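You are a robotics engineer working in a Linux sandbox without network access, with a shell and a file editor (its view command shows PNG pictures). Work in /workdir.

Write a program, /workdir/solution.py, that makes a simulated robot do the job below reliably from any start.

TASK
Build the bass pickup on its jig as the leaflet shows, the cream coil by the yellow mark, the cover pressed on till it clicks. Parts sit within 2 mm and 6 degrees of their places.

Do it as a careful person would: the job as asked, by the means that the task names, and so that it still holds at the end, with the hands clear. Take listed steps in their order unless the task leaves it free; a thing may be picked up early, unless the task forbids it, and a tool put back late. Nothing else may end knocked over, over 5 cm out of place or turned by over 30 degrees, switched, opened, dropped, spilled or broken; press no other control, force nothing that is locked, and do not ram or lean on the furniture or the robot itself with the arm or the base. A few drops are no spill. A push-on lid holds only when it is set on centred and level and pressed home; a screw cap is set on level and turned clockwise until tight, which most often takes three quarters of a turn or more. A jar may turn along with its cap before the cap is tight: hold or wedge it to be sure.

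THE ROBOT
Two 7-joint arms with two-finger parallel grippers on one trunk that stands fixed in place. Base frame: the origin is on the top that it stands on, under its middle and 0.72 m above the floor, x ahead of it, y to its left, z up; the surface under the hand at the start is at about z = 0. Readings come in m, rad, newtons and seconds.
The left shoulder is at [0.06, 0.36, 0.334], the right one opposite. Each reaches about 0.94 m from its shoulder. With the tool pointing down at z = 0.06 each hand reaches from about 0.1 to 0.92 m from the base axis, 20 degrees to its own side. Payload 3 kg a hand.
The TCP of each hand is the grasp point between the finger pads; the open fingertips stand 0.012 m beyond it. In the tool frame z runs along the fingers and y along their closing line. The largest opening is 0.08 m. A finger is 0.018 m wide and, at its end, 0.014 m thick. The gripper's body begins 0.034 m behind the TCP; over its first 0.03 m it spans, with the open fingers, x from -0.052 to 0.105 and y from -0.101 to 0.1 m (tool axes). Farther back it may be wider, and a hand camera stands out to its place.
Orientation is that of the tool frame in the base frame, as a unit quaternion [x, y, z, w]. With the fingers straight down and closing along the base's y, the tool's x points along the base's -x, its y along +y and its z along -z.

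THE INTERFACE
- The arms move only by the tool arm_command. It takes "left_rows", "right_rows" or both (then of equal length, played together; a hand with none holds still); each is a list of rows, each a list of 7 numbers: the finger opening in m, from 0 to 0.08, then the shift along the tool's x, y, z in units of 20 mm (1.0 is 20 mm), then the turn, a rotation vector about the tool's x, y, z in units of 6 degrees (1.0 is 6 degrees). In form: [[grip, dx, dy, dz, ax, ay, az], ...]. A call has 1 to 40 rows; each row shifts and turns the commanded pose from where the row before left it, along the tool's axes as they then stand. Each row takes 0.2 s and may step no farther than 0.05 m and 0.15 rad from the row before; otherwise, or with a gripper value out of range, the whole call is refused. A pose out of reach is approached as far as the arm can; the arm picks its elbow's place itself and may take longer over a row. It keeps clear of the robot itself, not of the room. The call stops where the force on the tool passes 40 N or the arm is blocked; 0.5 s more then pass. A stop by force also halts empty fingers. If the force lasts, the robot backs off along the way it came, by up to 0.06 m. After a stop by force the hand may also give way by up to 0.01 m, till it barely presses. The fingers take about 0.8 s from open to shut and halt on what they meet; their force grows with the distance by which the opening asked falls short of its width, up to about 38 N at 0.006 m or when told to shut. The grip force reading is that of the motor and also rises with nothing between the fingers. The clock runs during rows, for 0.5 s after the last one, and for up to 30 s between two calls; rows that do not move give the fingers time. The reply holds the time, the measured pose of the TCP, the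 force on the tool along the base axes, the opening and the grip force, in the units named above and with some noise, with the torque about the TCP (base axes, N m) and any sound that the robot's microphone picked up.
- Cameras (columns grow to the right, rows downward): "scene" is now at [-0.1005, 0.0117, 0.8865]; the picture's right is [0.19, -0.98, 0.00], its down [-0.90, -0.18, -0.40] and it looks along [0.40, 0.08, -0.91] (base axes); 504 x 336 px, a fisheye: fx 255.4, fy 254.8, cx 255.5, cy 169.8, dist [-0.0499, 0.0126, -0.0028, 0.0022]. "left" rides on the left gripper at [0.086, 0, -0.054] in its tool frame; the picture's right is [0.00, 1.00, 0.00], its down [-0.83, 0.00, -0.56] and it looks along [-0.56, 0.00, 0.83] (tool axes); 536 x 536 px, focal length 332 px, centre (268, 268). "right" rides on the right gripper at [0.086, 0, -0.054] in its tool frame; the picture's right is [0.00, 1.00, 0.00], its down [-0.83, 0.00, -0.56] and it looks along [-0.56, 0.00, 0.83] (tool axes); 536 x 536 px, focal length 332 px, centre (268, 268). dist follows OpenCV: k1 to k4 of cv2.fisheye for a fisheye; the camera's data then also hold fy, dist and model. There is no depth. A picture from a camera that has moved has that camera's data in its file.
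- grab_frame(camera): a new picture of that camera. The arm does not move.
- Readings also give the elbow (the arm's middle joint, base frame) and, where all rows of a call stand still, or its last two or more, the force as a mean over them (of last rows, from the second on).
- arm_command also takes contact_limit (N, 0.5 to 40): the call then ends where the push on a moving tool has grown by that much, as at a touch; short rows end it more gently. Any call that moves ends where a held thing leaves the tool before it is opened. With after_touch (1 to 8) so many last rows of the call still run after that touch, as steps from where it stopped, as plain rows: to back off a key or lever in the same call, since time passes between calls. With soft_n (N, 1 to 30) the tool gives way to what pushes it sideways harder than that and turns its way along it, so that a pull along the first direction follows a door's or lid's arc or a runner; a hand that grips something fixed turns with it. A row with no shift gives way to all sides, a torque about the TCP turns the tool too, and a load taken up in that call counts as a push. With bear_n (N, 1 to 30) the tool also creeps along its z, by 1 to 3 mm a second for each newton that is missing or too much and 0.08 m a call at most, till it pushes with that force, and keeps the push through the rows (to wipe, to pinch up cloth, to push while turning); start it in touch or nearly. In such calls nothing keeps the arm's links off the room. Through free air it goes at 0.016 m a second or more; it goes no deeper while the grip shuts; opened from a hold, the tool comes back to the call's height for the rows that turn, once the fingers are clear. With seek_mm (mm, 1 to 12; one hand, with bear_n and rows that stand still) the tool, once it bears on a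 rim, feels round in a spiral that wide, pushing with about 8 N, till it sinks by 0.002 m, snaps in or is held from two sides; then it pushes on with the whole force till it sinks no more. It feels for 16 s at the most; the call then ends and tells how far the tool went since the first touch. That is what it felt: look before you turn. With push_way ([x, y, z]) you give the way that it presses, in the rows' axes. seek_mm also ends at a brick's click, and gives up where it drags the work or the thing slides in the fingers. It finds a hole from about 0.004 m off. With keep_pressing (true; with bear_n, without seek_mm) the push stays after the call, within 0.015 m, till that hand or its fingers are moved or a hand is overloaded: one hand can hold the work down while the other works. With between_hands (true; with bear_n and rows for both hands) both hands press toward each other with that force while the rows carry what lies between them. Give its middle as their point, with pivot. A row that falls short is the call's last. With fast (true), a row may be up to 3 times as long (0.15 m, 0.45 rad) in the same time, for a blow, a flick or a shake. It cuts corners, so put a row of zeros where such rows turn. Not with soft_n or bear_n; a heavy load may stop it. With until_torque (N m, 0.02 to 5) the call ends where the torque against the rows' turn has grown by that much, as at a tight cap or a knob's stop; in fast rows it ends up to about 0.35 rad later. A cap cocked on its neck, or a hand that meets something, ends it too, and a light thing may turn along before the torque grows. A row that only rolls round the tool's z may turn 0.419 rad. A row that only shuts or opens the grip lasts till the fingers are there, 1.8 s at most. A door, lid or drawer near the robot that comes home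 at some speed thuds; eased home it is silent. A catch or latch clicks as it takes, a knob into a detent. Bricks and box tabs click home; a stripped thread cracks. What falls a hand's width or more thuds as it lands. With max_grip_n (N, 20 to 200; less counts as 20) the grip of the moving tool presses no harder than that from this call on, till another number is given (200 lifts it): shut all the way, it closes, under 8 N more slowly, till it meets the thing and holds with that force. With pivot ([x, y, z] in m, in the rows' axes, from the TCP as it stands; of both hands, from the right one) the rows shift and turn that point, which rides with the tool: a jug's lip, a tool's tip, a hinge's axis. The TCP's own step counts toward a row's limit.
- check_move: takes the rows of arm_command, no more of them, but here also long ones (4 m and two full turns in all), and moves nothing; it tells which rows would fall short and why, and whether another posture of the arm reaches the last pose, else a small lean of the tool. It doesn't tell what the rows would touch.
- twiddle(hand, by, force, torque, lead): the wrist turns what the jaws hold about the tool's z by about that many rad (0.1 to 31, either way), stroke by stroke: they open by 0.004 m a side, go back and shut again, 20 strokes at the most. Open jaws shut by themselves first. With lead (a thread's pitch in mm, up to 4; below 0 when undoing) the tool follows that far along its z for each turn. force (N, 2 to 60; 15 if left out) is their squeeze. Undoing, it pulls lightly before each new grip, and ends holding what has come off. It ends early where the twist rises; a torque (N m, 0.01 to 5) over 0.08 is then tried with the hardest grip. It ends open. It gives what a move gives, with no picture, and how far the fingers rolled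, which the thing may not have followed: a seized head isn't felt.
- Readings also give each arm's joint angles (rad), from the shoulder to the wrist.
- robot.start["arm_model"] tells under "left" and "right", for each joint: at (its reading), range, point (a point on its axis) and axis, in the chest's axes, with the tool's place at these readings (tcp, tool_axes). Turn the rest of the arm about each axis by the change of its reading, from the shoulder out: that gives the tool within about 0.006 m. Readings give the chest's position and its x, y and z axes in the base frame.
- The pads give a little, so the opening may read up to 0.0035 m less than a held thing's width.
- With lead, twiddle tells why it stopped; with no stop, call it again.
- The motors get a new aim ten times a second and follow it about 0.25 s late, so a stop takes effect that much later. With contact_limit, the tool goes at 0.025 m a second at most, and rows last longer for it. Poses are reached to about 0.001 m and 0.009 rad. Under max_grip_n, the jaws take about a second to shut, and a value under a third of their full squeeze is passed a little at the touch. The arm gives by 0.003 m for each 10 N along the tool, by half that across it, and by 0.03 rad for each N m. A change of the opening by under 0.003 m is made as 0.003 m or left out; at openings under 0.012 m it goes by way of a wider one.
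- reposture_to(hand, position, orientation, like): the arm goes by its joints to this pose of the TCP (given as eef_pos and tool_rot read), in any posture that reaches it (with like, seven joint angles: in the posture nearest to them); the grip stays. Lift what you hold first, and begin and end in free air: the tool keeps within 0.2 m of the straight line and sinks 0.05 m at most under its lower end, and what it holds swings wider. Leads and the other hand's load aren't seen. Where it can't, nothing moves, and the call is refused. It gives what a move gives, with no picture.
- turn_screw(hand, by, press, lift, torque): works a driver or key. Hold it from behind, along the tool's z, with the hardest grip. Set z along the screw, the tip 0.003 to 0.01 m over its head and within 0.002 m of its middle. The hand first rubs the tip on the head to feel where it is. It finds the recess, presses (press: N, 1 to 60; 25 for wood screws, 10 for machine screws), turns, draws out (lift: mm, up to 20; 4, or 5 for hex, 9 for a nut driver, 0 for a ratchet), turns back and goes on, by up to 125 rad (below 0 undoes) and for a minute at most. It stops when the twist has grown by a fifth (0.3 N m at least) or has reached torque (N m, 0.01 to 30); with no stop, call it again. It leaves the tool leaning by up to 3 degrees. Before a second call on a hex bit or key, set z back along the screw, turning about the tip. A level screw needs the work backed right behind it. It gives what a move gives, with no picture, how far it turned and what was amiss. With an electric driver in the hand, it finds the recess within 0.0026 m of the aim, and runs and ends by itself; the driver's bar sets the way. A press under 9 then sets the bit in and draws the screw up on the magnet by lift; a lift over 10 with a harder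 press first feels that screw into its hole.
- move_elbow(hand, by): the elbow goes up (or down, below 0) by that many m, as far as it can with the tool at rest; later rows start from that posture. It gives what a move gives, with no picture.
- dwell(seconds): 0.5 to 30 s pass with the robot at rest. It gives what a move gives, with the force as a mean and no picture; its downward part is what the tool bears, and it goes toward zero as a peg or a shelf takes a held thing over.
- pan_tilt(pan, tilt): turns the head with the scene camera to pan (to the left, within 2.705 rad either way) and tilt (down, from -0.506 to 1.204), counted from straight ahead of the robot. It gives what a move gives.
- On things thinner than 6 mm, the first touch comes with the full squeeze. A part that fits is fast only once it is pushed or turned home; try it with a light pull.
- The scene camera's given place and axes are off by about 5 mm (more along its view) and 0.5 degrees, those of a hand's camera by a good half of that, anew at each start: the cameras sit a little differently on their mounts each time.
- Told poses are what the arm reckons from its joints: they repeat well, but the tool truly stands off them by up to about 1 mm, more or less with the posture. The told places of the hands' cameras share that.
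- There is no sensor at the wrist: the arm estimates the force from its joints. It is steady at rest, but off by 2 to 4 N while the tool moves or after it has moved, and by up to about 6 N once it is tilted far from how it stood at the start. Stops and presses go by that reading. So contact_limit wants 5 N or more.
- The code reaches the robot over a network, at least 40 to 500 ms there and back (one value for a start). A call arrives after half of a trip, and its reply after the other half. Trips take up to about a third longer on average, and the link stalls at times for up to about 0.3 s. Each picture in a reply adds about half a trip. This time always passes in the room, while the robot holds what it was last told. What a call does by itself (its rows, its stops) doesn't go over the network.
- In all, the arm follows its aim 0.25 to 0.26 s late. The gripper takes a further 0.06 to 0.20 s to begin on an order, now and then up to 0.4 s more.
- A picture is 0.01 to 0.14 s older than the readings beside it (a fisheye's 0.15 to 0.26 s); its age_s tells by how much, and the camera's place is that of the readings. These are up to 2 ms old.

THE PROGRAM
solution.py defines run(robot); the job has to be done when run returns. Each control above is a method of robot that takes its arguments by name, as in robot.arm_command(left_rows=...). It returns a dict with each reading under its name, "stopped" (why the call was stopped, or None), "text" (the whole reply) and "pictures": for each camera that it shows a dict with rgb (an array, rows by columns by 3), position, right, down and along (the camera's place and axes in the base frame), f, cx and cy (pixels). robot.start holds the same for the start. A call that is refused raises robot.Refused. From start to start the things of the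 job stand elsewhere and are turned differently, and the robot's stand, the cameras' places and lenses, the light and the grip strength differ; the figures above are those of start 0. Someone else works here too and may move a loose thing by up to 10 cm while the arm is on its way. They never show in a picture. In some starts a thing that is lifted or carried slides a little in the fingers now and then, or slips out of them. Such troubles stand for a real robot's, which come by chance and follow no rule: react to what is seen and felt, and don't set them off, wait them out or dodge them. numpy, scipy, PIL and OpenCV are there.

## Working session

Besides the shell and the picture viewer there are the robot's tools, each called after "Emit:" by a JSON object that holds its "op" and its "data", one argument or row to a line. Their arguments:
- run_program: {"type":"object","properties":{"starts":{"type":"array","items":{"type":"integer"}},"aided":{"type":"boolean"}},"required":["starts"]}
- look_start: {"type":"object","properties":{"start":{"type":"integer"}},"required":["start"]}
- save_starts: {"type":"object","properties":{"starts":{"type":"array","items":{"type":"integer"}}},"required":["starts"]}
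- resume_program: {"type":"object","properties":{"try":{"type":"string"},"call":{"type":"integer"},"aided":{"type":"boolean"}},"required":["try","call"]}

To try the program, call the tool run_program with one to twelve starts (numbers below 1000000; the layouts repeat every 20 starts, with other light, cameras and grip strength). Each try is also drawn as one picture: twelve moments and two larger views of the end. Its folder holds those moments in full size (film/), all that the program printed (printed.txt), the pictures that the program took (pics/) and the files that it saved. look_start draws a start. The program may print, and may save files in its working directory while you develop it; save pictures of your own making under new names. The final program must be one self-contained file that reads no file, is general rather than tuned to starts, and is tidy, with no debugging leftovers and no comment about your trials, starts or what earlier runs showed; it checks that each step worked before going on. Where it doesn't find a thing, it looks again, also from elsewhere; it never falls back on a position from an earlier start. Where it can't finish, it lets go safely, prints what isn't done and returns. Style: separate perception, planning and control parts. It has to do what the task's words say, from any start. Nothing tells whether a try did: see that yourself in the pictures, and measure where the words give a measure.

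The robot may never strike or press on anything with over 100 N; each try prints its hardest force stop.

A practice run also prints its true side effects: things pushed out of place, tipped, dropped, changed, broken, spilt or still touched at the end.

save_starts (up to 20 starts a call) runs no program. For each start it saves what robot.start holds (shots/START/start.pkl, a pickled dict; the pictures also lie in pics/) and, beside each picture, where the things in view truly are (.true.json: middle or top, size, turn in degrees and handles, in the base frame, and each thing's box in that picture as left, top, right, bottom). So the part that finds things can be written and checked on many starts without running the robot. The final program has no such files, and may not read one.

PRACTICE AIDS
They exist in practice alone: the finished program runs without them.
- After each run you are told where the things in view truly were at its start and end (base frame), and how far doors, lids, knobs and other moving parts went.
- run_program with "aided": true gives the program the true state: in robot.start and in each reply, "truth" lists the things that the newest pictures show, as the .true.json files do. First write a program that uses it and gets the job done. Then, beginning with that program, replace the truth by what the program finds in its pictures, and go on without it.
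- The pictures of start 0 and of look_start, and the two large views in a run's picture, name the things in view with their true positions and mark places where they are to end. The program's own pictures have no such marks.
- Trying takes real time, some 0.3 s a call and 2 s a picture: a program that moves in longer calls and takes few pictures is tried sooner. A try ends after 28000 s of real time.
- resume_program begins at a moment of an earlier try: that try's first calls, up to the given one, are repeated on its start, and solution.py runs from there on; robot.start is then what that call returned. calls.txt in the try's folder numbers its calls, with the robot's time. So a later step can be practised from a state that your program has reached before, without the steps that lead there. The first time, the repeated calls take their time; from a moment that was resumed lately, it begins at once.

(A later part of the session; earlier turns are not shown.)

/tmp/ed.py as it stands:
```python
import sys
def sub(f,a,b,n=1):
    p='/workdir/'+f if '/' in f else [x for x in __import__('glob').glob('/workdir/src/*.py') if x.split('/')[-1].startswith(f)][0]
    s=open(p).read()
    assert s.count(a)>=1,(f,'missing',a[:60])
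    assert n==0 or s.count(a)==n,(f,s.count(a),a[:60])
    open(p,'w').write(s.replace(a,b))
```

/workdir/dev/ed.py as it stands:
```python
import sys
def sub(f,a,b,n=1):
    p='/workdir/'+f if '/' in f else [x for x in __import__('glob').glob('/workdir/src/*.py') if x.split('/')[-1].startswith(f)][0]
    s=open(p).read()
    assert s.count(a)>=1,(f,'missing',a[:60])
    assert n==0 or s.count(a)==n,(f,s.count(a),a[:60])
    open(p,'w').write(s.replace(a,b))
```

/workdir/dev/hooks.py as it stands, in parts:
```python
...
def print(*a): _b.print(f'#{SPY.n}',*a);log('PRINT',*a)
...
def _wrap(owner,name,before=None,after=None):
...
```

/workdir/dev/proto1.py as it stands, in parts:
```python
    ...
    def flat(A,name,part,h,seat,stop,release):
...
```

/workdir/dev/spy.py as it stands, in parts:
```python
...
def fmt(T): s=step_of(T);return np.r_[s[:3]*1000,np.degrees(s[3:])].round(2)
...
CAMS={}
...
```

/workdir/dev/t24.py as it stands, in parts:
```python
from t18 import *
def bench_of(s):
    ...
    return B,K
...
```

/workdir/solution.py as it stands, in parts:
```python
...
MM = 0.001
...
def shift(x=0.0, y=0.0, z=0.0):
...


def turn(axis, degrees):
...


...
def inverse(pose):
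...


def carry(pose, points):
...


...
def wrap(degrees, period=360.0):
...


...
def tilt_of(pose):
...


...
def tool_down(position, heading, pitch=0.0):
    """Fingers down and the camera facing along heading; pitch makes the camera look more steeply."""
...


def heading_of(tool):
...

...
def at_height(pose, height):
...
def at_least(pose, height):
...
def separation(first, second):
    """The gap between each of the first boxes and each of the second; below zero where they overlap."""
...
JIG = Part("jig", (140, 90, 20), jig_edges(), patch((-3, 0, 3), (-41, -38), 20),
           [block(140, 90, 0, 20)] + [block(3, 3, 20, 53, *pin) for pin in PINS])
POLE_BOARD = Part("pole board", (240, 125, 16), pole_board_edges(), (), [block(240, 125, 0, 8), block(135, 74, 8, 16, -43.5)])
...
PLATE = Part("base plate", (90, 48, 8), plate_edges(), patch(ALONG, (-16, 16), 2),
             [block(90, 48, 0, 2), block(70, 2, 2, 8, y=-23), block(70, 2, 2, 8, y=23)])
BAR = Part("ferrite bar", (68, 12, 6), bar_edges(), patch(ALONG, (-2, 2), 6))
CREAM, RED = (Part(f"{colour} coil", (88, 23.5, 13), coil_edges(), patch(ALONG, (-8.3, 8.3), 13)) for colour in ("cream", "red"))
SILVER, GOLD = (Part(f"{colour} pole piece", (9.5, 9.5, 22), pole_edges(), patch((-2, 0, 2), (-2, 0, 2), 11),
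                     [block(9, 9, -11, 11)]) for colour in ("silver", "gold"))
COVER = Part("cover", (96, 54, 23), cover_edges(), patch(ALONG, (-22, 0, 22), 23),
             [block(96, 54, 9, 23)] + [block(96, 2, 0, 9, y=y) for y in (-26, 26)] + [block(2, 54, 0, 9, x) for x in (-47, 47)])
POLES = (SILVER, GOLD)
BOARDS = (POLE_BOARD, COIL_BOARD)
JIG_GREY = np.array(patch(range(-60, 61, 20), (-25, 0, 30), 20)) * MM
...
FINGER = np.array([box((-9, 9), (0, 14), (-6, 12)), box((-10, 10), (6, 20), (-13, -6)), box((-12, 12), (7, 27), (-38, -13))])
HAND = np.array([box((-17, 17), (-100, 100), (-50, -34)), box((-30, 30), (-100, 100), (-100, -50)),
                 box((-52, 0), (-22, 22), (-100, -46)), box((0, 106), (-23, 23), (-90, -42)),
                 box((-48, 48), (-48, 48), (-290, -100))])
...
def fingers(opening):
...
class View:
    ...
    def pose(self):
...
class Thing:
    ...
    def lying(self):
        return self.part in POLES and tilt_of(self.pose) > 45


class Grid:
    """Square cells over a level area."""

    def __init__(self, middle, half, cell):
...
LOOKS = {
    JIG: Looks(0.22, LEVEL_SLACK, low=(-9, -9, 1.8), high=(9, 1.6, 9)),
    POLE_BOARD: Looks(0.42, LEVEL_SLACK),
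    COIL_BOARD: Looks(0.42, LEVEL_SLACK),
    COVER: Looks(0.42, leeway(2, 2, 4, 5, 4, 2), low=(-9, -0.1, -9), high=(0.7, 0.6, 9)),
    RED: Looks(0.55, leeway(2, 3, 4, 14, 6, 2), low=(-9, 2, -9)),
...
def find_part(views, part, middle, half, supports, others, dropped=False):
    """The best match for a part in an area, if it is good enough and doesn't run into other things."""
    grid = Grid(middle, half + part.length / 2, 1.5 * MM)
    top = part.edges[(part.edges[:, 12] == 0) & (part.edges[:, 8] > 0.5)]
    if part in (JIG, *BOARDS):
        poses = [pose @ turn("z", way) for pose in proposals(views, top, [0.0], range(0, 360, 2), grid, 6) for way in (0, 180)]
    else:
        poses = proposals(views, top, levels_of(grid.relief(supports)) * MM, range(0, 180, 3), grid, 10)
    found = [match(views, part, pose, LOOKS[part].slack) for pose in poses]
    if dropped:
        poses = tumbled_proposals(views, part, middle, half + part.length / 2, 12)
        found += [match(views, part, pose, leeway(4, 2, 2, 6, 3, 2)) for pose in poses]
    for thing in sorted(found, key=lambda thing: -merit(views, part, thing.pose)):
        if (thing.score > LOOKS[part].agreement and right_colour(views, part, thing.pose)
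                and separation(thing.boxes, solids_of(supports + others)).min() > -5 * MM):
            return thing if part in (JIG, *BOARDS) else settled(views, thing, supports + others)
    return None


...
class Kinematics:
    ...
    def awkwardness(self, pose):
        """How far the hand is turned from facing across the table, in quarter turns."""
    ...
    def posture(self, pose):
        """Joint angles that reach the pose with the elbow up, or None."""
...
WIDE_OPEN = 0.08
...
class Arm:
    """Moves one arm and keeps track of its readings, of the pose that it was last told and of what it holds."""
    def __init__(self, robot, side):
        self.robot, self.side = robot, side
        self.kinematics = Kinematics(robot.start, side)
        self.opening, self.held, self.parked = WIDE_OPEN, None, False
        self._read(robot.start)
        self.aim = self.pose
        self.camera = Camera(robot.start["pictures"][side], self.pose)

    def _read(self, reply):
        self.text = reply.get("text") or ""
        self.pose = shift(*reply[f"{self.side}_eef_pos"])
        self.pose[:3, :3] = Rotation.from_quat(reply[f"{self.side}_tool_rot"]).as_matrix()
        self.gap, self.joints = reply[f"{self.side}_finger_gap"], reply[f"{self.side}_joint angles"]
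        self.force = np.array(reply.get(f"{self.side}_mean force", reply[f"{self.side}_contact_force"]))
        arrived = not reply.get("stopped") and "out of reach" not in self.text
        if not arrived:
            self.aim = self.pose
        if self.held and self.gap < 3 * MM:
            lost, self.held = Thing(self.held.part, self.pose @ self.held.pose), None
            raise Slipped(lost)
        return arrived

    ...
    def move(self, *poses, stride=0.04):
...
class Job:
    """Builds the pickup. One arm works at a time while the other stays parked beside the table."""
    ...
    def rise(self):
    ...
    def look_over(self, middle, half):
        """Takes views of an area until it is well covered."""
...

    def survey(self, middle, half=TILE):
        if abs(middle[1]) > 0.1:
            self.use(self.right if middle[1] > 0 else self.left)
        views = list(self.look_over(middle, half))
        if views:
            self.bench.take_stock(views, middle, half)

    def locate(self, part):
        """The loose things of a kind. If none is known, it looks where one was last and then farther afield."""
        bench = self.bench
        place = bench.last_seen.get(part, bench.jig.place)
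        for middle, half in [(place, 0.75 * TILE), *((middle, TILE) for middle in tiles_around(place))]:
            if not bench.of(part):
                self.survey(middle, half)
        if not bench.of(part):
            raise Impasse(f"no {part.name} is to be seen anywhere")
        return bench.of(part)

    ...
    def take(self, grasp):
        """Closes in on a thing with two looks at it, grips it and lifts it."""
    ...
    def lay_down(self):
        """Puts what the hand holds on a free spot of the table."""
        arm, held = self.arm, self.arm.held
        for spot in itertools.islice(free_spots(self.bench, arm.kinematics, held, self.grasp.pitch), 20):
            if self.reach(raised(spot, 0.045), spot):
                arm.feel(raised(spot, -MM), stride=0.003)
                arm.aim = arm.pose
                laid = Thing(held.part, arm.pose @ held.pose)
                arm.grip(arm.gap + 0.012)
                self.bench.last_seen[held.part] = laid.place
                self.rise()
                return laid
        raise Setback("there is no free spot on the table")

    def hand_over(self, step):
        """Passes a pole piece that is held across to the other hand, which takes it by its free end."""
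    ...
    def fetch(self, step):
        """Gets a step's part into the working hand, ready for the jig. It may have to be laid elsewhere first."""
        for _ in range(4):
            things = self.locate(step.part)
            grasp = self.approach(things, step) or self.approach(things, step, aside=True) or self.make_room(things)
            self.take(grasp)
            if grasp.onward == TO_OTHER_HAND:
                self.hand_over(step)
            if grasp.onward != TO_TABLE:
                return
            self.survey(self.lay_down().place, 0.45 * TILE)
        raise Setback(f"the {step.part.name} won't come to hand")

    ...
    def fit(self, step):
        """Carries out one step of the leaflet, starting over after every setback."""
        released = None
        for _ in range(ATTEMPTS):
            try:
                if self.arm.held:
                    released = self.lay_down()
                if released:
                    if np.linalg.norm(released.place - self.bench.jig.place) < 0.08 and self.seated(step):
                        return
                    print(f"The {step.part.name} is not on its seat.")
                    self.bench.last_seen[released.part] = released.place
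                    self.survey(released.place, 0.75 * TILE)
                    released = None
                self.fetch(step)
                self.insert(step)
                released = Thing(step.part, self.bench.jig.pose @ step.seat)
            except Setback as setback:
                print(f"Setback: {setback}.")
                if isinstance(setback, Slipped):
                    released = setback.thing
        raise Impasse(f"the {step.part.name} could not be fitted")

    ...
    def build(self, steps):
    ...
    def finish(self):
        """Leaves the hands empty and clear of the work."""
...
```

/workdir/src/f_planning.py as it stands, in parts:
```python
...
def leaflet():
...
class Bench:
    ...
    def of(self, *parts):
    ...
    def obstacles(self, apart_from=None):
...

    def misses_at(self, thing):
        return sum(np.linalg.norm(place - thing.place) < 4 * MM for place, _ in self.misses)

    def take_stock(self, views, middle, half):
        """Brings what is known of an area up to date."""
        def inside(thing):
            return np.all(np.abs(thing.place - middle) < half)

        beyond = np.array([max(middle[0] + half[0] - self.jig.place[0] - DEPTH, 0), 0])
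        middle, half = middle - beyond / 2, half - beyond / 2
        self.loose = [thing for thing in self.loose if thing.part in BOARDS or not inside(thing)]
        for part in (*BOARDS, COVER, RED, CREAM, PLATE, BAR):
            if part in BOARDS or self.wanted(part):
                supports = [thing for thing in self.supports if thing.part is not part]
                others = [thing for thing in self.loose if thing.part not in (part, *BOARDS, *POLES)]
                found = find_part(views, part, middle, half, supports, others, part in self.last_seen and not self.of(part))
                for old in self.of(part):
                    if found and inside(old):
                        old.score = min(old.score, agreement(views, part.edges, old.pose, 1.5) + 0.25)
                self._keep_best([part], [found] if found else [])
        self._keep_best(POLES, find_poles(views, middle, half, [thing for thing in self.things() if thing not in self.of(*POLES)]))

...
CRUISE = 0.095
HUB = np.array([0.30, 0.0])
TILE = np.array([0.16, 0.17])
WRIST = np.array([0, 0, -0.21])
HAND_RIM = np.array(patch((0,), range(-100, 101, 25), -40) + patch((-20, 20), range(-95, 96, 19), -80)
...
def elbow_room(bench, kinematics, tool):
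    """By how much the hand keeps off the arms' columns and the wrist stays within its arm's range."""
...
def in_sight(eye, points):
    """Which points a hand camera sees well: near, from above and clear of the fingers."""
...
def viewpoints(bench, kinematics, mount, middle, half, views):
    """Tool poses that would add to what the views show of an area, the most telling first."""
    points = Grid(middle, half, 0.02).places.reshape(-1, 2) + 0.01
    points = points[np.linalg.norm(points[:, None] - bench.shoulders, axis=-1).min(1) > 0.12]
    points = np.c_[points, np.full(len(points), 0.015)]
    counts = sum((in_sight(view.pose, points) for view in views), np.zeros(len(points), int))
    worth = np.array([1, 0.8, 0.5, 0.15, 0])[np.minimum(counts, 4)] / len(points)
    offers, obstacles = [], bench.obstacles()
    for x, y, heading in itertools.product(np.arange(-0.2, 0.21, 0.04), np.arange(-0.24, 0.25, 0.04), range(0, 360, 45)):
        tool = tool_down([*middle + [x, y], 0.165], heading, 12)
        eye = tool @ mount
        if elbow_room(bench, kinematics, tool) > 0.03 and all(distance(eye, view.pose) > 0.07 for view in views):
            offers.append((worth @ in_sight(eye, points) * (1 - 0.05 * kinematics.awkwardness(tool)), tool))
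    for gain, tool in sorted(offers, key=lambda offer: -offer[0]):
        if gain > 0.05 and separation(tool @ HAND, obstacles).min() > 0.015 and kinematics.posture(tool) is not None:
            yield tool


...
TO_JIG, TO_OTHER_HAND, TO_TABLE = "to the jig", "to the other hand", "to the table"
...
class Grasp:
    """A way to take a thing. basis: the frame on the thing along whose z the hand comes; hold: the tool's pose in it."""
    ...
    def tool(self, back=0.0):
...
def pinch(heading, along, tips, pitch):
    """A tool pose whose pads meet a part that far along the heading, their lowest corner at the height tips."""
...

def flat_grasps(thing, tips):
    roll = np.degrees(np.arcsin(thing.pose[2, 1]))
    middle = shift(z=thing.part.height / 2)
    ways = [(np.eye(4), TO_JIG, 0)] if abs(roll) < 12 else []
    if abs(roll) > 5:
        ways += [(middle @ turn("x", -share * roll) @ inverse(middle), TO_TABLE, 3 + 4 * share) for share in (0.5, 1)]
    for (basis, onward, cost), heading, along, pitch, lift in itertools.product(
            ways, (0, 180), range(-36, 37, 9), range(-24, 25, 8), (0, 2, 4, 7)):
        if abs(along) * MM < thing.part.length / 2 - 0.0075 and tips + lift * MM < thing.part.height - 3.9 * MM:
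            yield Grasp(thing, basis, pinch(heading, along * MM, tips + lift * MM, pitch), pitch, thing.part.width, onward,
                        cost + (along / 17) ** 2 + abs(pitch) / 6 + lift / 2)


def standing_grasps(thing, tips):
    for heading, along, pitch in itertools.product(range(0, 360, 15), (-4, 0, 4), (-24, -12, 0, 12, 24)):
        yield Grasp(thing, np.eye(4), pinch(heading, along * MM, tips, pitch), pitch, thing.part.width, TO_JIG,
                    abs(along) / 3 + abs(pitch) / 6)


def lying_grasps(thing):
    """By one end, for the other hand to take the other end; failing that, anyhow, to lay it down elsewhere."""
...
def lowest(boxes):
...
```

View /tmp/m.png

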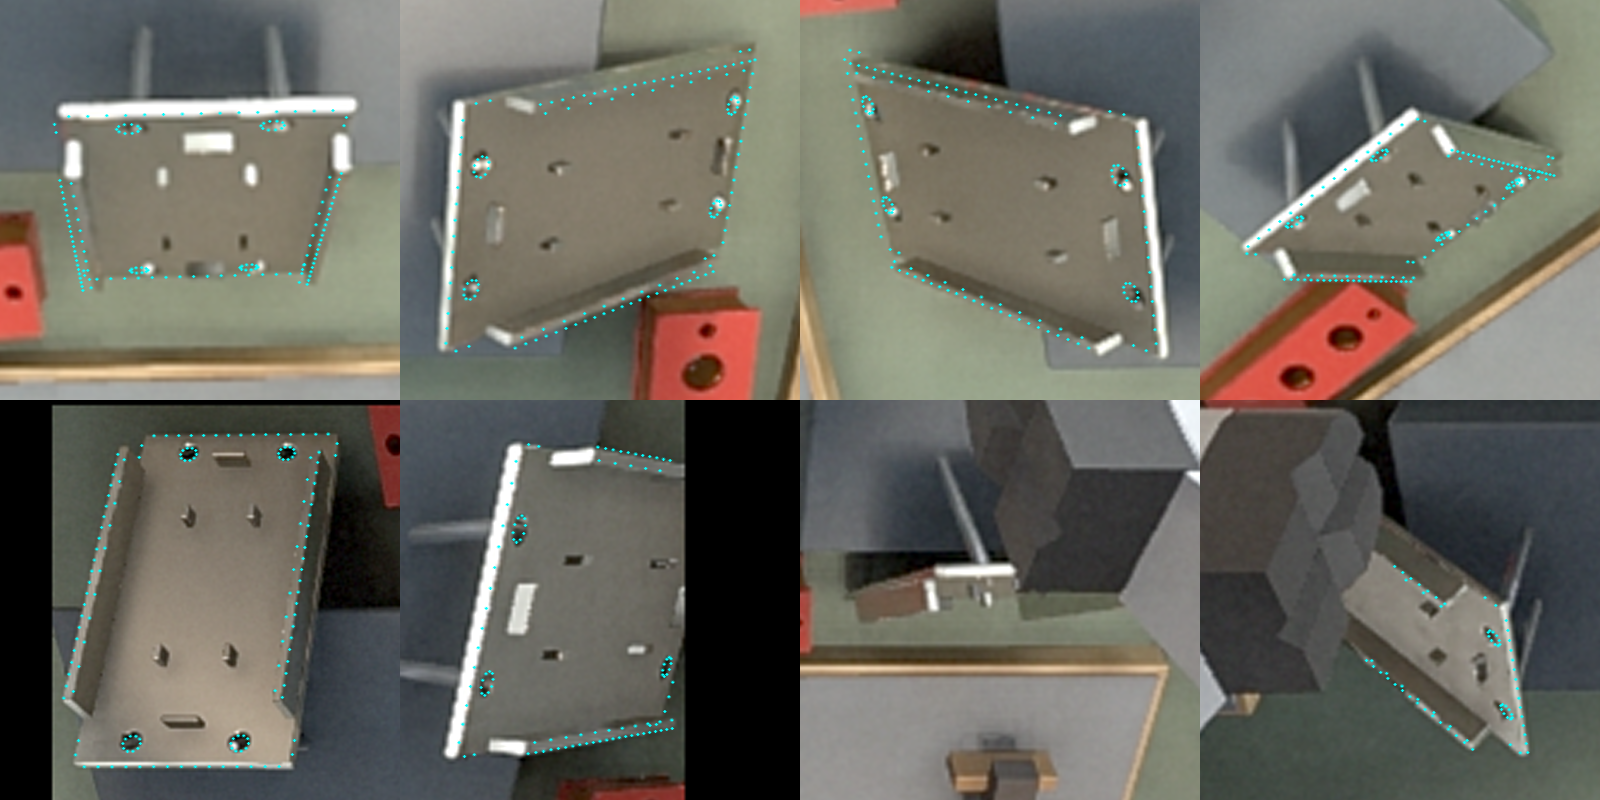

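```bash
cd /workdir/dev && python - <<'EOF'
from ed import sub
sub('d','''        if (thing.score > LOOKS[part].agreement and right_colour''','''        if (thing.score > (0.25 if dropped else LOOKS[part].agreement) and right_colour''')
sub('f','''    def misses_at(self, thing):''','''    def doubtful(self, margin):
        return [thing for thing in self.of(*FLAT_PARTS) if thing.part in self.last_seen and thing.score < LOOKS[thing.part].agreement + margin]

    def misses_at(self, thing):''')
sub('f','for part in (*BOARDS, COVER, RED, CREAM, PLATE, BAR):','for part in BOARDS + FLAT_PARTS:')
sub('b','POLES = (SILVER, GOLD)\n','FLAT_PARTS = (COVER, RED, CREAM, PLATE, BAR)\nPOLES = (SILVER, GOLD)\n')
sub('f','tool = tool_down([*middle + [x, y], 0.165], heading, 12)','tool = tool_down([*middle + [x, y], min(0.085 + 0.6 * half[0], 0.165)], heading, 12)')
sub('f','''            offers.append((worth @ in_sight(eye, points) * (1 - 0.05 * kinematics.awkwardness(tool)), tool))
''','''            ease = 1 - 0.05 * kinematics.awkwardness(tool) - np.linalg.norm(eye[:2, 3] - middle)
            offers.append((worth @ in_sight(eye, points) * ease, tool))
''')
sub('f','TILE = np.array([0.16, 0.17])\n','TILE, NEARBY, SPOT = np.array([(0.16, 0.17), (0.12, 0.13), (0.06, 0.06)])\n')
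sub('h','0.75 * TILE','NEARBY',0)
sub('h','0.45 * TILE','SPOT',0)
sub('h','''        views = list(self.look_over(middle, half))
        if views:
            self.bench.take_stock(views, middle, half)
''','''        self.bench.take_stock(list(self.look_over(middle, half)), middle, half)
        for thing in self.bench.doubtful(margin=0.12):
            self.bench.take_stock(list(self.look_over(thing.place, SPOT)), thing.place, SPOT)
        for thing in self.bench.doubtful(margin=-0.05):
            self.bench.loose.remove(thing)
''')
sub('h','''    def survey(self, middle, half=TILE):
''','''    def survey(self, middle, half=TILE):
        """Takes stock of an area, with a closer look at doubtful finds."""
''')
sub('f','''        beyond = np.array([max''','''        if not views:
            return
        beyond = np.array([max''')
sub('g','''        self.text = reply.get("text") or ""
''','''        self.text, before = reply.get("text") or "", self.pose
''')
sub('g','''        self.opening, self.held, self.parked = WIDE_OPEN, None, False
''','''        self.opening, self.held, self.parked, self.pose = WIDE_OPEN, None, False, None
''')
sub('g','''            lost, self.held = Thing(self.held.part, self.pose @ self.held.pose), None
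''','''            behind = shift(*np.clip((before - self.pose)[:3, 3] / 2, -0.05, 0.05))
            lost, self.held = Thing(self.held.part, behind @ self.pose @ self.held.pose), None
''')
sub('h','''np.linalg.norm(released.place - self.bench.jig.place) < 0.08 and''','''np.linalg.norm(released.place - self.bench.jig.place) < 0.1 and''')
s=open('/workdir/src/f_planning.py').read()
a=s.index('def flat_grasps');b=s.index('def standing_grasps')
s=s[:a]+'''def flat_grasps(thing, tips):
    """Across the width, or across the height of a part that lies on its side.
    A part that is rolled, or held by its very end, has to be laid down and taken anew."""
    part, roll = thing.part, np.degrees(np.arctan2(*thing.pose[2, 1:3]))
    quarter = roll - wrap(roll, 90)
    width, height = (part.height, part.width) if thing.on_side else (part.width, part.height)
    shares = [0] * int(abs(roll - quarter) < 12) + [0.5, 1] * int(abs(roll - quarter) > 5)
    for share, heading, along, pitch, lift in itertools.product(shares, (0, 180), range(-45, 46, 9), range(-24, 25, 8), (0, 2, 4, 7)):
        overhang = abs(along) * MM - part.length / 2
        if overhang < 2.5 * MM and tips + lift * MM < height - 3.9 * MM:
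            basis = shift(z=part.height / 2) @ turn("x", -quarter - share * (roll - quarter)) @ shift(z=-height / 2)
            onward = TO_TABLE if share or quarter or overhang > -7.5 * MM else TO_JIG
            cost = 3 * (onward == TO_TABLE) + 4 * share + (along / 17) ** 2 + abs(pitch) / 6 + lift / 2
            yield Grasp(thing, basis, pinch(heading, along * MM, tips + lift * MM, pitch), pitch, width, onward, cost)


'''+s[b:]
open('/workdir/src/f_planning.py','w').write(s)
sub('f','    quarter = roll - wrap(roll, 90)\n','    quarter = 90 * round(roll / 90)\n')
sub('d','''        return self.part in POLES and tilt_of(self.pose) > 45
''','''        return self.part in POLES and tilt_of(self.pose) > 45

    @property
    def on_side(self):
        return self.part in FLAT_PARTS and abs(self.pose[2, 1]) > abs(self.pose[2, 2])
''')
sub('h','''                self.bench.last_seen[held.part] = laid.place
                self.rise()
''','''                self.bench.last_seen[held.part] = laid.place
                if laid.on_side:
                    by_its_top = at_height(arm.aim, arm.aim[2, 3] - lowest(arm.aim @ FINGER) + held.part.width - 3 * MM)
                    arm.move(by_its_top, by_its_top @ shift(y=0.02), stride=0.003)
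                self.rise()
''')
sub('h','''        """Puts what the hand holds on a free spot of the table."""''','''        """Puts what the hand holds on a free spot of the table. A part that stands on its side is tipped flat."""''')
sub('h','''            self.take(grasp)
''','''            self.take(grasp)
''')
EOF
cat >> hooks.py <<'EOF'
def _save_state(s,step):
    b=s.bench
    st=dict(call=SPY.n,k=len(b.done),loose=[(t.part.name,t.pose,t.score) for t in b.loose],jig=b.jig.pose,backdrop=b.backdrop,arm=s.arm.side,last_seen={p.name:v for p,v in b.last_seen.items()},
      arms={a.side:dict(kin=a.kinematics.__dict__,cam=a.camera.__dict__,own={k:v for k,v in a.__dict__.items() if k not in('robot','kinematics','camera')},jig=s.jig_seen_by.get(a)) for a in (s.left,s.right)})
    _pk.dump(st,open(f'state{len(b.done)}.pkl','wb'))
_wrap(Job,'fit',before=_save_state)
EOF
cat > resume.py <<'EOF'
"""python dev/resume.py RUN K LAST [extra.py]: builds a solution.py that goes on from step K up to step LAST (exclusive)"""
import sys,pickle,base64,os
run,k,last=sys.argv[1],int(sys.argv[2]),int(sys.argv[3])
raw=open(f'/workdir/runs/{run}/state{k}.pkl','rb').read()
open('/tmp/res.py','w').write(f'''
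import base64 as _b64
def run(robot):
    st=_pk.loads(_b64.b64decode({base64.b64encode(raw)!r}))
    P={{p.name:p for p in (*LOOKS,*POLES)}}
    def mk(c,d): o=c.__new__(c);o.__dict__.update(d);return o
    arms={{}}
    def init(self,r,side):
        a=st['arms'][side];self.__dict__.update(a['own']);self.robot=r;self.kinematics=mk(Kinematics,a['kin']);self.camera=CAMS[side]=mk(Camera,a['cam']);arms[side]=self
    Arm.__init__=init
    job=Job(robot);steps=leaflet();b=job.bench
    job.arm=arms[st['arm']];job.jig_seen_by={{arms[s]:a['jig'] for s,a in st['arms'].items()}}
    b.jig=Thing(JIG,st['jig']);b.backdrop=st['backdrop'];b.loose=[Thing(P[n],p,c) for n,p,c in st['loose']];b.done=steps[:st['k']];b.last_seen={{P[n]:v for n,v in st['last_seen'].items()}}
    job.begin=lambda:None
    try: job.build(steps[st['k']:{last}])
    except (Setback,Impasse) as e: print('Stopped',e)
    job.finish()
''')
os.system('cd /workdir && python dev/build.py dev/spy.py dev/hooks.py /tmp/res.py '+(' '.join(sys.argv[4:]) or 'dev/full.py'))
print('call',pickle.loads(raw)['call'])
EOF
cd .. && grep -n "def lying_grasps" -A14 src/f_planning.py >/dev/null; ls /tmp/bench16.pkl; cd dev; cat > t31.py <<'EOF'
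from t24 import *
B,K=bench_of(16)
for t in B.loose: print(t.part.name,fmt(t.pose))
t=[t for t in B.loose if t.lying][0];ob=B.obstacles(t)
print(carry(inverse(B.of(POLE_BOARD)[0].pose)@t.pose,[[0,0,-.011],[0,0,.011]])*1000)
for side in K:
    k=K[side]
    G=list(lying_grasps(t));G.sort(key=lambda g:-elbow_room(B,k,g.tool()))
    for g in [g for g in G if separation(g.tool()@fingers(g.width+g.slant+.003),ob).min()>-.003][:8]: print(side,g.pitch,round(heading_of(g.tool())),(g.hold[:3,3]*1000).round(),round(elbow_room(B,k,g.tool())*1000,1),(separation(g.tool()@HAND,ob).min(1)*1000).round(),(separation(g.tool()@fingers(g.width+g.slant+.003),ob[:-1]).min()*1000).round(1),k.posture(g.tool()) is not None,round(elbow_room(B,k,at_least(g.tool(.03),CRUISE))*1000,1))
EOF
python t31.py
```

```text
/tmp/bench16.pkl
pole board [ 219.51 -215.82   -0.     -0.      0.    -89.83]
coil board [275.46 274.72  -0.     0.     0.   -85.12]
cover [ 219.65 -296.98    8.     -0.05    0.02    0.04]
red coil [346.1  144.47   5.58   8.87  -2.57  43.41]
cream coil [315.84 336.09   8.01   0.04  -0.03  94.55]
base plate [231.5  325.86  16.     0.04   0.    94.66]
ferrite bar [241.02 211.33  16.    -0.01  -0.    94.75]
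silver pole piece [ 135.13 -240.88    4.79    0.     90.     -0.  ]
silver pole piece [ 172.83 -177.01   18.97   -0.      0.      0.  ]
silver pole piece [236.98 -83.08  11.02   0.    -0.     0.  ]
silver pole piece [ 263.93 -110.06   18.99    0.      0.      0.  ]
gold pole piece [ 185.85 -249.19   19.     -0.      0.     -0.  ]
gold pole piece [ 291.33 -172.01   10.98   -0.     -0.      0.  ]
gold pole piece [ 291.33 -215.19   10.98   -0.     -0.      0.  ]
gold pole piece [ 242.09 -222.31   19.03    0.     -0.      0.  ]
[[ 24.77 -95.46   4.79]
 [ 24.84 -73.46   4.79]]
left -24 -160 [ 3.  1. 11.] 8.0 [  9.  18.  28. -10.  57.] 2.8 True 8.0
left -24 180 [13. -0. 11.] 4.3 [ 9. 18. 27. -9. 57.] 2.0 True 4.3
left 32 0 [14.  0. 11.] 0.7 [ 5. 12.  7. 21. 44.] -1.0 True 0.7
left -16 -160 [ 2.  1. 10.] 0.1 [12. 24. 30. -3. 67.] 4.7 True 0.1
left 32 0 [ 4.  0. 11.] -1.5 [ 5. 12.  7. 21. 44.] 7.4 True -1.5
left 24 0 [13.  0. 11.] -2.1 [ 9. 18.  7. 23. 57.] 2.0 True -2.1
left -24 180 [ 3. -0. 11.] -5.4 [ 9. 18. 29. -9. 57.] 10.1 True -5.4
left 24 0 [ 3.  0. 11.] -5.4 [ 9. 18.  7. 27. 57.] 10.1 True -5.4
right 32 20 [ 4.  1. 11.] -37.4 [ 5. 12. 10. 23. 44.] 2.8 False -37.4
right 32 0 [14.  0. 11.] -46.8 [ 5. 12.  7. 21. 44.] -1.0 False -46.8
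right 32 0 [ 4.  0. 11.] -55.3 [ 5. 12.  7. 21. 44.] 7.4 False -55.3
right -24 -160 [ 3.  1. 11.] -62.3 [  9.  18.  28. -10.  57.] 2.8 False -62.3
right 24 20 [ 3.  1. 11.] -62.3 [ 9. 18. 14. 26. 57.] 2.8 False -62.3
right 32 0 [-6.  0. 11.] -63.7 [ 9. 12.  2. 29. 44.] 15.7 False -63.7
right -24 180 [13. -0. 11.] -69.4 [ 9. 18. 27. -9. 57.] 2.0 False -69.4
right 24 0 [13.  0. 11.] -69.4 [ 9. 18.  7. 23. 57.] 2.0 False -69.4
```

```bash
cd /workdir && ls && ls dev runs | head -100 && wc -l src/*.py && cat src/a_geometry.py src/b_parts.py
```

```text
data
dev
pics
runs
shots
solution.py
src
start0
truth.py
dev:
b.sh
build.py
calls.sh
collect_v0.py
collect_v1.py
common.py
ctl0.py
dims.py
ds.py
ed.py
estat.py
full.py
hooks.py
inject.py
kin0.py
lg.sh
lg2.sh
lib0.py
mont.py
proto1.py
proto2.py
resume.py
show.py
spy.py
surveys.py
t1.py
t10.py
t11.py
t12.py
t13.py
t14.py
t15.py
t16.py
t17.py
t18.py
t19.py
t2.py
t20.py
t21.py
t22.py
t23.py
t24.py
t25.py
t26.py
t27.py
t28.py
t29.py
t3.py
t30.py
t31.py
t4.py
t5.py
t6.py
t7.py
t8.py
t9.py
util.py

runs:
002_start0
003_start0
004_start0
005_start0
006_start0
006_start1
007_start0
008_start0
008_start1
008_start2
008_start3
008_start4
008_start5
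008_start6
008_start7
008_start8
008_start9
009_start10
009_start11
009_start12
009_start13
009_start14
009_start15
009_start16
009_start17
009_start18
009_start19
010_start12
011_start12
012_start0
012_start12
013_start0
014_start0
014_start1
014_start2
014_start3
015_start4
015_start5
015_start6
  132 src/a_geometry.py
  154 src/b_parts.py
  218 src/c_vision.py
  342 src/d_finding.py
   63 src/e_kinematics.py
  308 src/f_planning.py
  104 src/g_control.py
  440 src/h_task.py
 1761 total
"""Builds the bass pickup on its jig: base plate, ferrite bar, coils, pole pieces and cover."""
import contextlib
import copy
import itertools
from dataclasses import dataclass

import cv2
import numpy as np
from scipy import fft, ndimage, optimize
from scipy.spatial.transform import Rotation

MM = 0.001
UP = np.array([0.0, 0.0, 1.0])


class Setback(Exception):
    """Something went wrong that another attempt may put right."""


class Impasse(Exception):
    """The job can't go on."""


# ======================================================================== geometry
# A pose is a 4 x 4 matrix. Lengths are in metres and angles in degrees.

def shift(x=0.0, y=0.0, z=0.0):
    pose = np.eye(4)
    pose[:3, 3] = x, y, z
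    return pose


def turn(axis, degrees):
    pose = np.eye(4)
    i, j = {"x": (1, 2), "y": (2, 0), "z": (0, 1)}[axis]
    c, s = np.cos(np.radians(degrees)), np.sin(np.radians(degrees))
    pose[i, i], pose[i, j], pose[j, i], pose[j, j] = c, -s, s, c
    return pose


def nudge(step):
    """The pose for three shifts and a rotation vector."""
    pose = shift(*step[:3])
    pose[:3, :3] = cv2.Rodrigues(np.asarray(step[3:], float))[0]
    return pose


def step_of(pose):
    """The inverse of nudge."""
    return np.r_[pose[:3, 3], Rotation.from_matrix(pose[:3, :3]).as_rotvec()]


def inverse(pose):
    result = np.eye(4)
    result[:3, :3] = pose[:3, :3].T
    result[:3, 3] = -pose[:3, :3].T @ pose[:3, 3]
    return result


def carry(pose, points):
    return np.asarray(points) @ pose[:3, :3].T + pose[:3, 3]


def unit(vectors):
    return vectors / np.maximum(np.linalg.norm(vectors, axis=-1, keepdims=True), 1e-12)


def wrap(degrees, period=360.0):
    return (degrees + period / 2) % period - period / 2


def yaw_of(pose):
    return np.degrees(np.arctan2(pose[1, 0], pose[0, 0]))


def tilt_of(pose):
    return np.degrees(np.arccos(np.clip(pose[2, 2], -1, 1)))


def distance(a, b):
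    return np.linalg.norm(a[:3, 3] - b[:3, 3])


def angle(a, b):
    return np.degrees(np.arccos(np.clip((np.trace(a[:3, :3].T @ b[:3, :3]) - 1) / 2, -1, 1)))


def mismatch(a, b):
    """How far apart two poses put a point that lies 40 mm from their origin."""
    return np.hypot(distance(a, b), 0.04 * np.radians(angle(a, b)))


def tool_down(position, heading, pitch=0.0):
    """Fingers down and the camera facing along heading; pitch makes the camera look more steeply."""
    return shift(*position) @ turn("z", heading) @ turn("y", 180 + pitch)


def heading_of(tool):
    return np.degrees(np.arctan2(-tool[0, 1], tool[1, 1]))


def raised(pose, height):
    return shift(z=height) @ pose


def at_height(pose, height):
    return raised(pose, height - pose[2, 3])


def at_least(pose, height):
    return at_height(pose, max(height, pose[2, 3]))


def box(x, y, z):
    """A box between pairs of bounds in mm: the pose of its middle, with axes as long as its half edges."""
    low, high = np.transpose([x, y, z]) * MM
    return shift(*(low + high) / 2) @ np.diag([*(high - low) / 2, 1.0])


def corners_of(block):
    return carry(block, list(itertools.product((-1, 1), repeat=3)))


def separation(first, second):
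    """The gap between each of the first boxes and each of the second; below zero where they overlap."""
    a, b = np.broadcast_arrays(np.swapaxes(first[:, None, :3], -1, -2), np.swapaxes(second[None, :, :3], -1, -2))
    edges, between = np.concatenate([a[..., :3, :], b[..., :3, :]], -2), b[..., 3:, :] - a[..., 3:, :]
    crossed = np.cross(a[..., :3, None, :], b[..., None, :3, :]).reshape(*a.shape[:2], 9, 3)
    axes = np.swapaxes(unit(np.concatenate([edges, crossed + 1e-11], -2)), -1, -2)
    return (np.abs(between @ axes).sum(-2) - np.abs(edges @ axes).sum(-2)).max(-1)


# ======================================================================== the parts
# A flat part's frame lies in the middle of its underside, x along its length, z up.
# A pole piece's frame lies in its middle, z along its axis. Figures here are in millimetres.

PINS = [(x, y) for x in (-39.5, 39.5) for y in (-12.0, 12.0)]
BORES = (-28.5, -9.5, 9.5, 28.5)
RACK_HOLES = [(x, y) for x in (-95.0, -61.0, -27.0, 7.0) for y in (-23.0, 23.0)]
RESTS = [(-80, 5), (-30, 5), (38, 3), (82, 3)]
TOP = [(0, 0, 1), (0, 0, 1)]


def line(start, end, faces=TOP, spacing=3.0, radius=0.0):
    """Samples of a straight edge, one per row: point, tangent, the normals of the two faces that
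    meet there, and a radius that is not zero where the edge is the outline of a round rod."""
    start, end = np.array(start, float), np.array(end, float)
    count = max(2, round(np.linalg.norm(end - start) / spacing))
    return [[*(start + (end - start) * (i + 0.5) / count) * MM, *unit(end - start), *faces[0], *faces[1], radius * MM]
            for i in range(count)]


def circle(x, y, z, radius, count, facing=1):
    return [[(x + radius * np.cos(a)) * MM, (y + radius * np.sin(a)) * MM, z * MM, -np.sin(a), np.cos(a), 0,
             0, 0, facing, 0, 0, facing, 0] for a in (np.arange(count) + 0.5) * 2 * np.pi / count]


def polygon(corners, z, spacing=3.0):
    return [row for a, b in zip(corners, corners[1:] + corners[:1]) for row in line((*a, z), (*b, z), TOP, spacing)]


def rectangle(length, width, z, spacing=3.0):
    x, y = length / 2, width / 2
    return polygon([(-x, -y), (x, -y), (x, y), (-x, y)], z, spacing)


def rim(length, width, z, spacing=3.0):
    """The upper edges of a box, each seen together with its top or its side."""
    return [[*row[:9], row[4], -row[3], 0, 0] for row in rectangle(length, width, z, spacing)]


def skirt(length, width, z=0.0, spacing=6.0):
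    """The lower edges of a box, each seen only together with its side."""
    rows = rectangle(length, width, z, spacing)
    return [[*row[:6], row[4], -row[3], 0, row[4], -row[3], 0, 0] for row in rows]


def rod(x, y, low, high, radius, spacing):
    return [row for side in (-1, 1) for row in line((x, y, low), (x, y, high), TOP, spacing, side * radius)]


def holes(places, z, radius, count):
    return [row for x, y in places for row in circle(x, y, z, radius, count)]


def plate_edges():
    rows = holes(PINS, 2, 1.95, 10)
    for side in (-1, 1):
        rows += line((side * 45.2, -23, 2), (side * 45.2, 23, 2))
        rows += line((-34, side * 23.7, 8), (34, side * 23.7, 8)) + line((-34, side * 21.9, 8), (34, side * 21.9, 8), spacing=6)
        rows += line((37, side * 24, 2), (44, side * 24, 2)) + line((-37, side * 24, 2), (-44, side * 24, 2))
    return rows


def bar_edges():
    rows = skirt(67.8, 12.3)
    for side in (-1, 1):
        rows += line((-33, side * 6.15, 6), (33, side * 6.15, 6), [(0, 0, 1), (0, side, 0)])
        rows += line((side * 33.9, -5, 6), (side * 33.9, 5, 6), spacing=0.6)
    return rows


def coil_edges():
    return (rim(88.6, 23.6, 13) + skirt(88.6, 23.6) + holes([(x, 0) for x in BORES], 13, 4.5, 12)
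            + holes([(-39.5, 0), (39.5, 0)], 13, 1.6, 8))


def cover_edges():
    return (rim(95.6, 53.6, 23) + skirt(95.6, 53.6, 0.6) + holes(PINS, 23, 1.8, 6)
            + holes([(x, y) for x in BORES for y in (-12, 12)], 23, 4.95, 10))


def jig_edges():
    mark = polygon([(-14.8, -44.2), (14.8, -44.2), (0, -30.95)], 20.2, 1.5)
    return rectangle(140.7, 89.8, 18.85) + mark + [row for x, y in PINS for row in rod(1.009 * x, 1.009 * y, 23, 46, 1.59, 3)]


def pole_edges():
    ends = [[*row[:9], row[4], -row[3], 0, 0] for end in (-1, 1) for row in circle(0, 0, end * 10.8, 4.5, 16, end)]
    return ends + rod(0, 0, -10, 10, 4.75, 3)


def pole_board_edges():
    rack = polygon([(-111, -37), (24, -37), (24, 37), (-111, 37)], 16, 4)
    return rack + holes(RACK_HOLES, 16, 5, 8) + rectangle(240, 125, 8, 5)


def coil_board_edges():
    rests = [row for x, half in RESTS[2:] for side in (-half, half) for y in (-55, -33)
             for row in line((x + side, y, 16), (x + side, y + 8, 16), spacing=1.5)]
    return rests + rectangle(240, 170, 8, 6)


def block(length, width, low, high, x=0.0, y=0.0):
    return box((x - length / 2, x + length / 2), (y - width / 2, y + width / 2), (low, high))


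def patch(xs, ys, z):
    return [(x, y, z) for x in xs for y in ys]


class Part:
    """A kind of thing: its size, its edges, some points that show its colour and the boxes that it fills."""

    def __init__(self, name, size, edges, spots=(), boxes=None):
        self.name, (self.length, self.width, self.height) = name, np.array(size) * MM
        self.edges, self.spots = np.array(edges, float), np.array(spots, float) * MM
        self.boxes = np.array(boxes or [block(size[0], size[1], 0, size[2])])
        self.top = corners_of(self.boxes[0])[:, 2].max()


ALONG = range(-30, 31, 10)
JIG = Part("jig", (140, 90, 20), jig_edges(), patch((-3, 0, 3), (-41, -38), 20),
           [block(140, 90, 0, 20)] + [block(3, 3, 20, 53, *pin) for pin in PINS])
POLE_BOARD = Part("pole board", (240, 125, 16), pole_board_edges(), (), [block(240, 125, 0, 8), block(135, 74, 8, 16, -43.5)])
COIL_BOARD = Part("coil board", (240, 170, 16), coil_board_edges(), (),
                  [block(240, 170, 0, 8)] + [block(2 * half, 30, 8, 16, x, -40) for x, half in RESTS])
PLATE = Part("base plate", (90, 48, 8), plate_edges(), patch(ALONG, (-16, 16), 2),
             [block(90, 48, 0, 2), block(70, 2, 2, 8, y=-23), block(70, 2, 2, 8, y=23)])
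BAR = Part("ferrite bar", (68, 12, 6), bar_edges(), patch(ALONG, (-2, 2), 6))
CREAM, RED = (Part(f"{colour} coil", (88, 23.5, 13), coil_edges(), patch(ALONG, (-8.3, 8.3), 13)) for colour in ("cream", "red"))
SILVER, GOLD = (Part(f"{colour} pole piece", (9.5, 9.5, 22), pole_edges(), patch((-2, 0, 2), (-2, 0, 2), 11),
                     [block(9, 9, -11, 11)]) for colour in ("silver", "gold"))
COVER = Part("cover", (96, 54, 23), cover_edges(), patch(ALONG, (-22, 0, 22), 23),
             [block(96, 54, 9, 23)] + [block(96, 2, 0, 9, y=y) for y in (-26, 26)] + [block(2, 54, 0, 9, x) for x in (-47, 47)])
FLAT_PARTS = (COVER, RED, CREAM, PLATE, BAR)
POLES = (SILVER, GOLD)
BOARDS = (POLE_BOARD, COIL_BOARD)
JIG_GREY = np.array(patch(range(-60, 61, 20), (-25, 0, 30), 20)) * MM
JIG_MARK = block(26, 12, 20, 20, y=-39)
PIN_TIPS = 53 * MM
TABLE = block(3000, 3000, -100, 0)

# The gripper in its tool frame; a finger's y counts from the face of its pad.
FINGER = np.array([box((-9, 9), (0, 14), (-6, 12)), box((-10, 10), (6, 20), (-13, -6)), box((-12, 12), (7, 27), (-38, -13))])
HAND = np.array([box((-17, 17), (-100, 100), (-50, -34)), box((-30, 30), (-100, 100), (-100, -50)),
                 box((-52, 0), (-22, 22), (-100, -46)), box((0, 106), (-23, 23), (-90, -42)),
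                 box((-48, 48), (-48, 48), (-290, -100))])
FINGERTIP = 12 * MM


def fingers(opening):
    one = shift(y=opening / 2) @ FINGER
    return np.concatenate([one, turn("z", 180) @ one])
```

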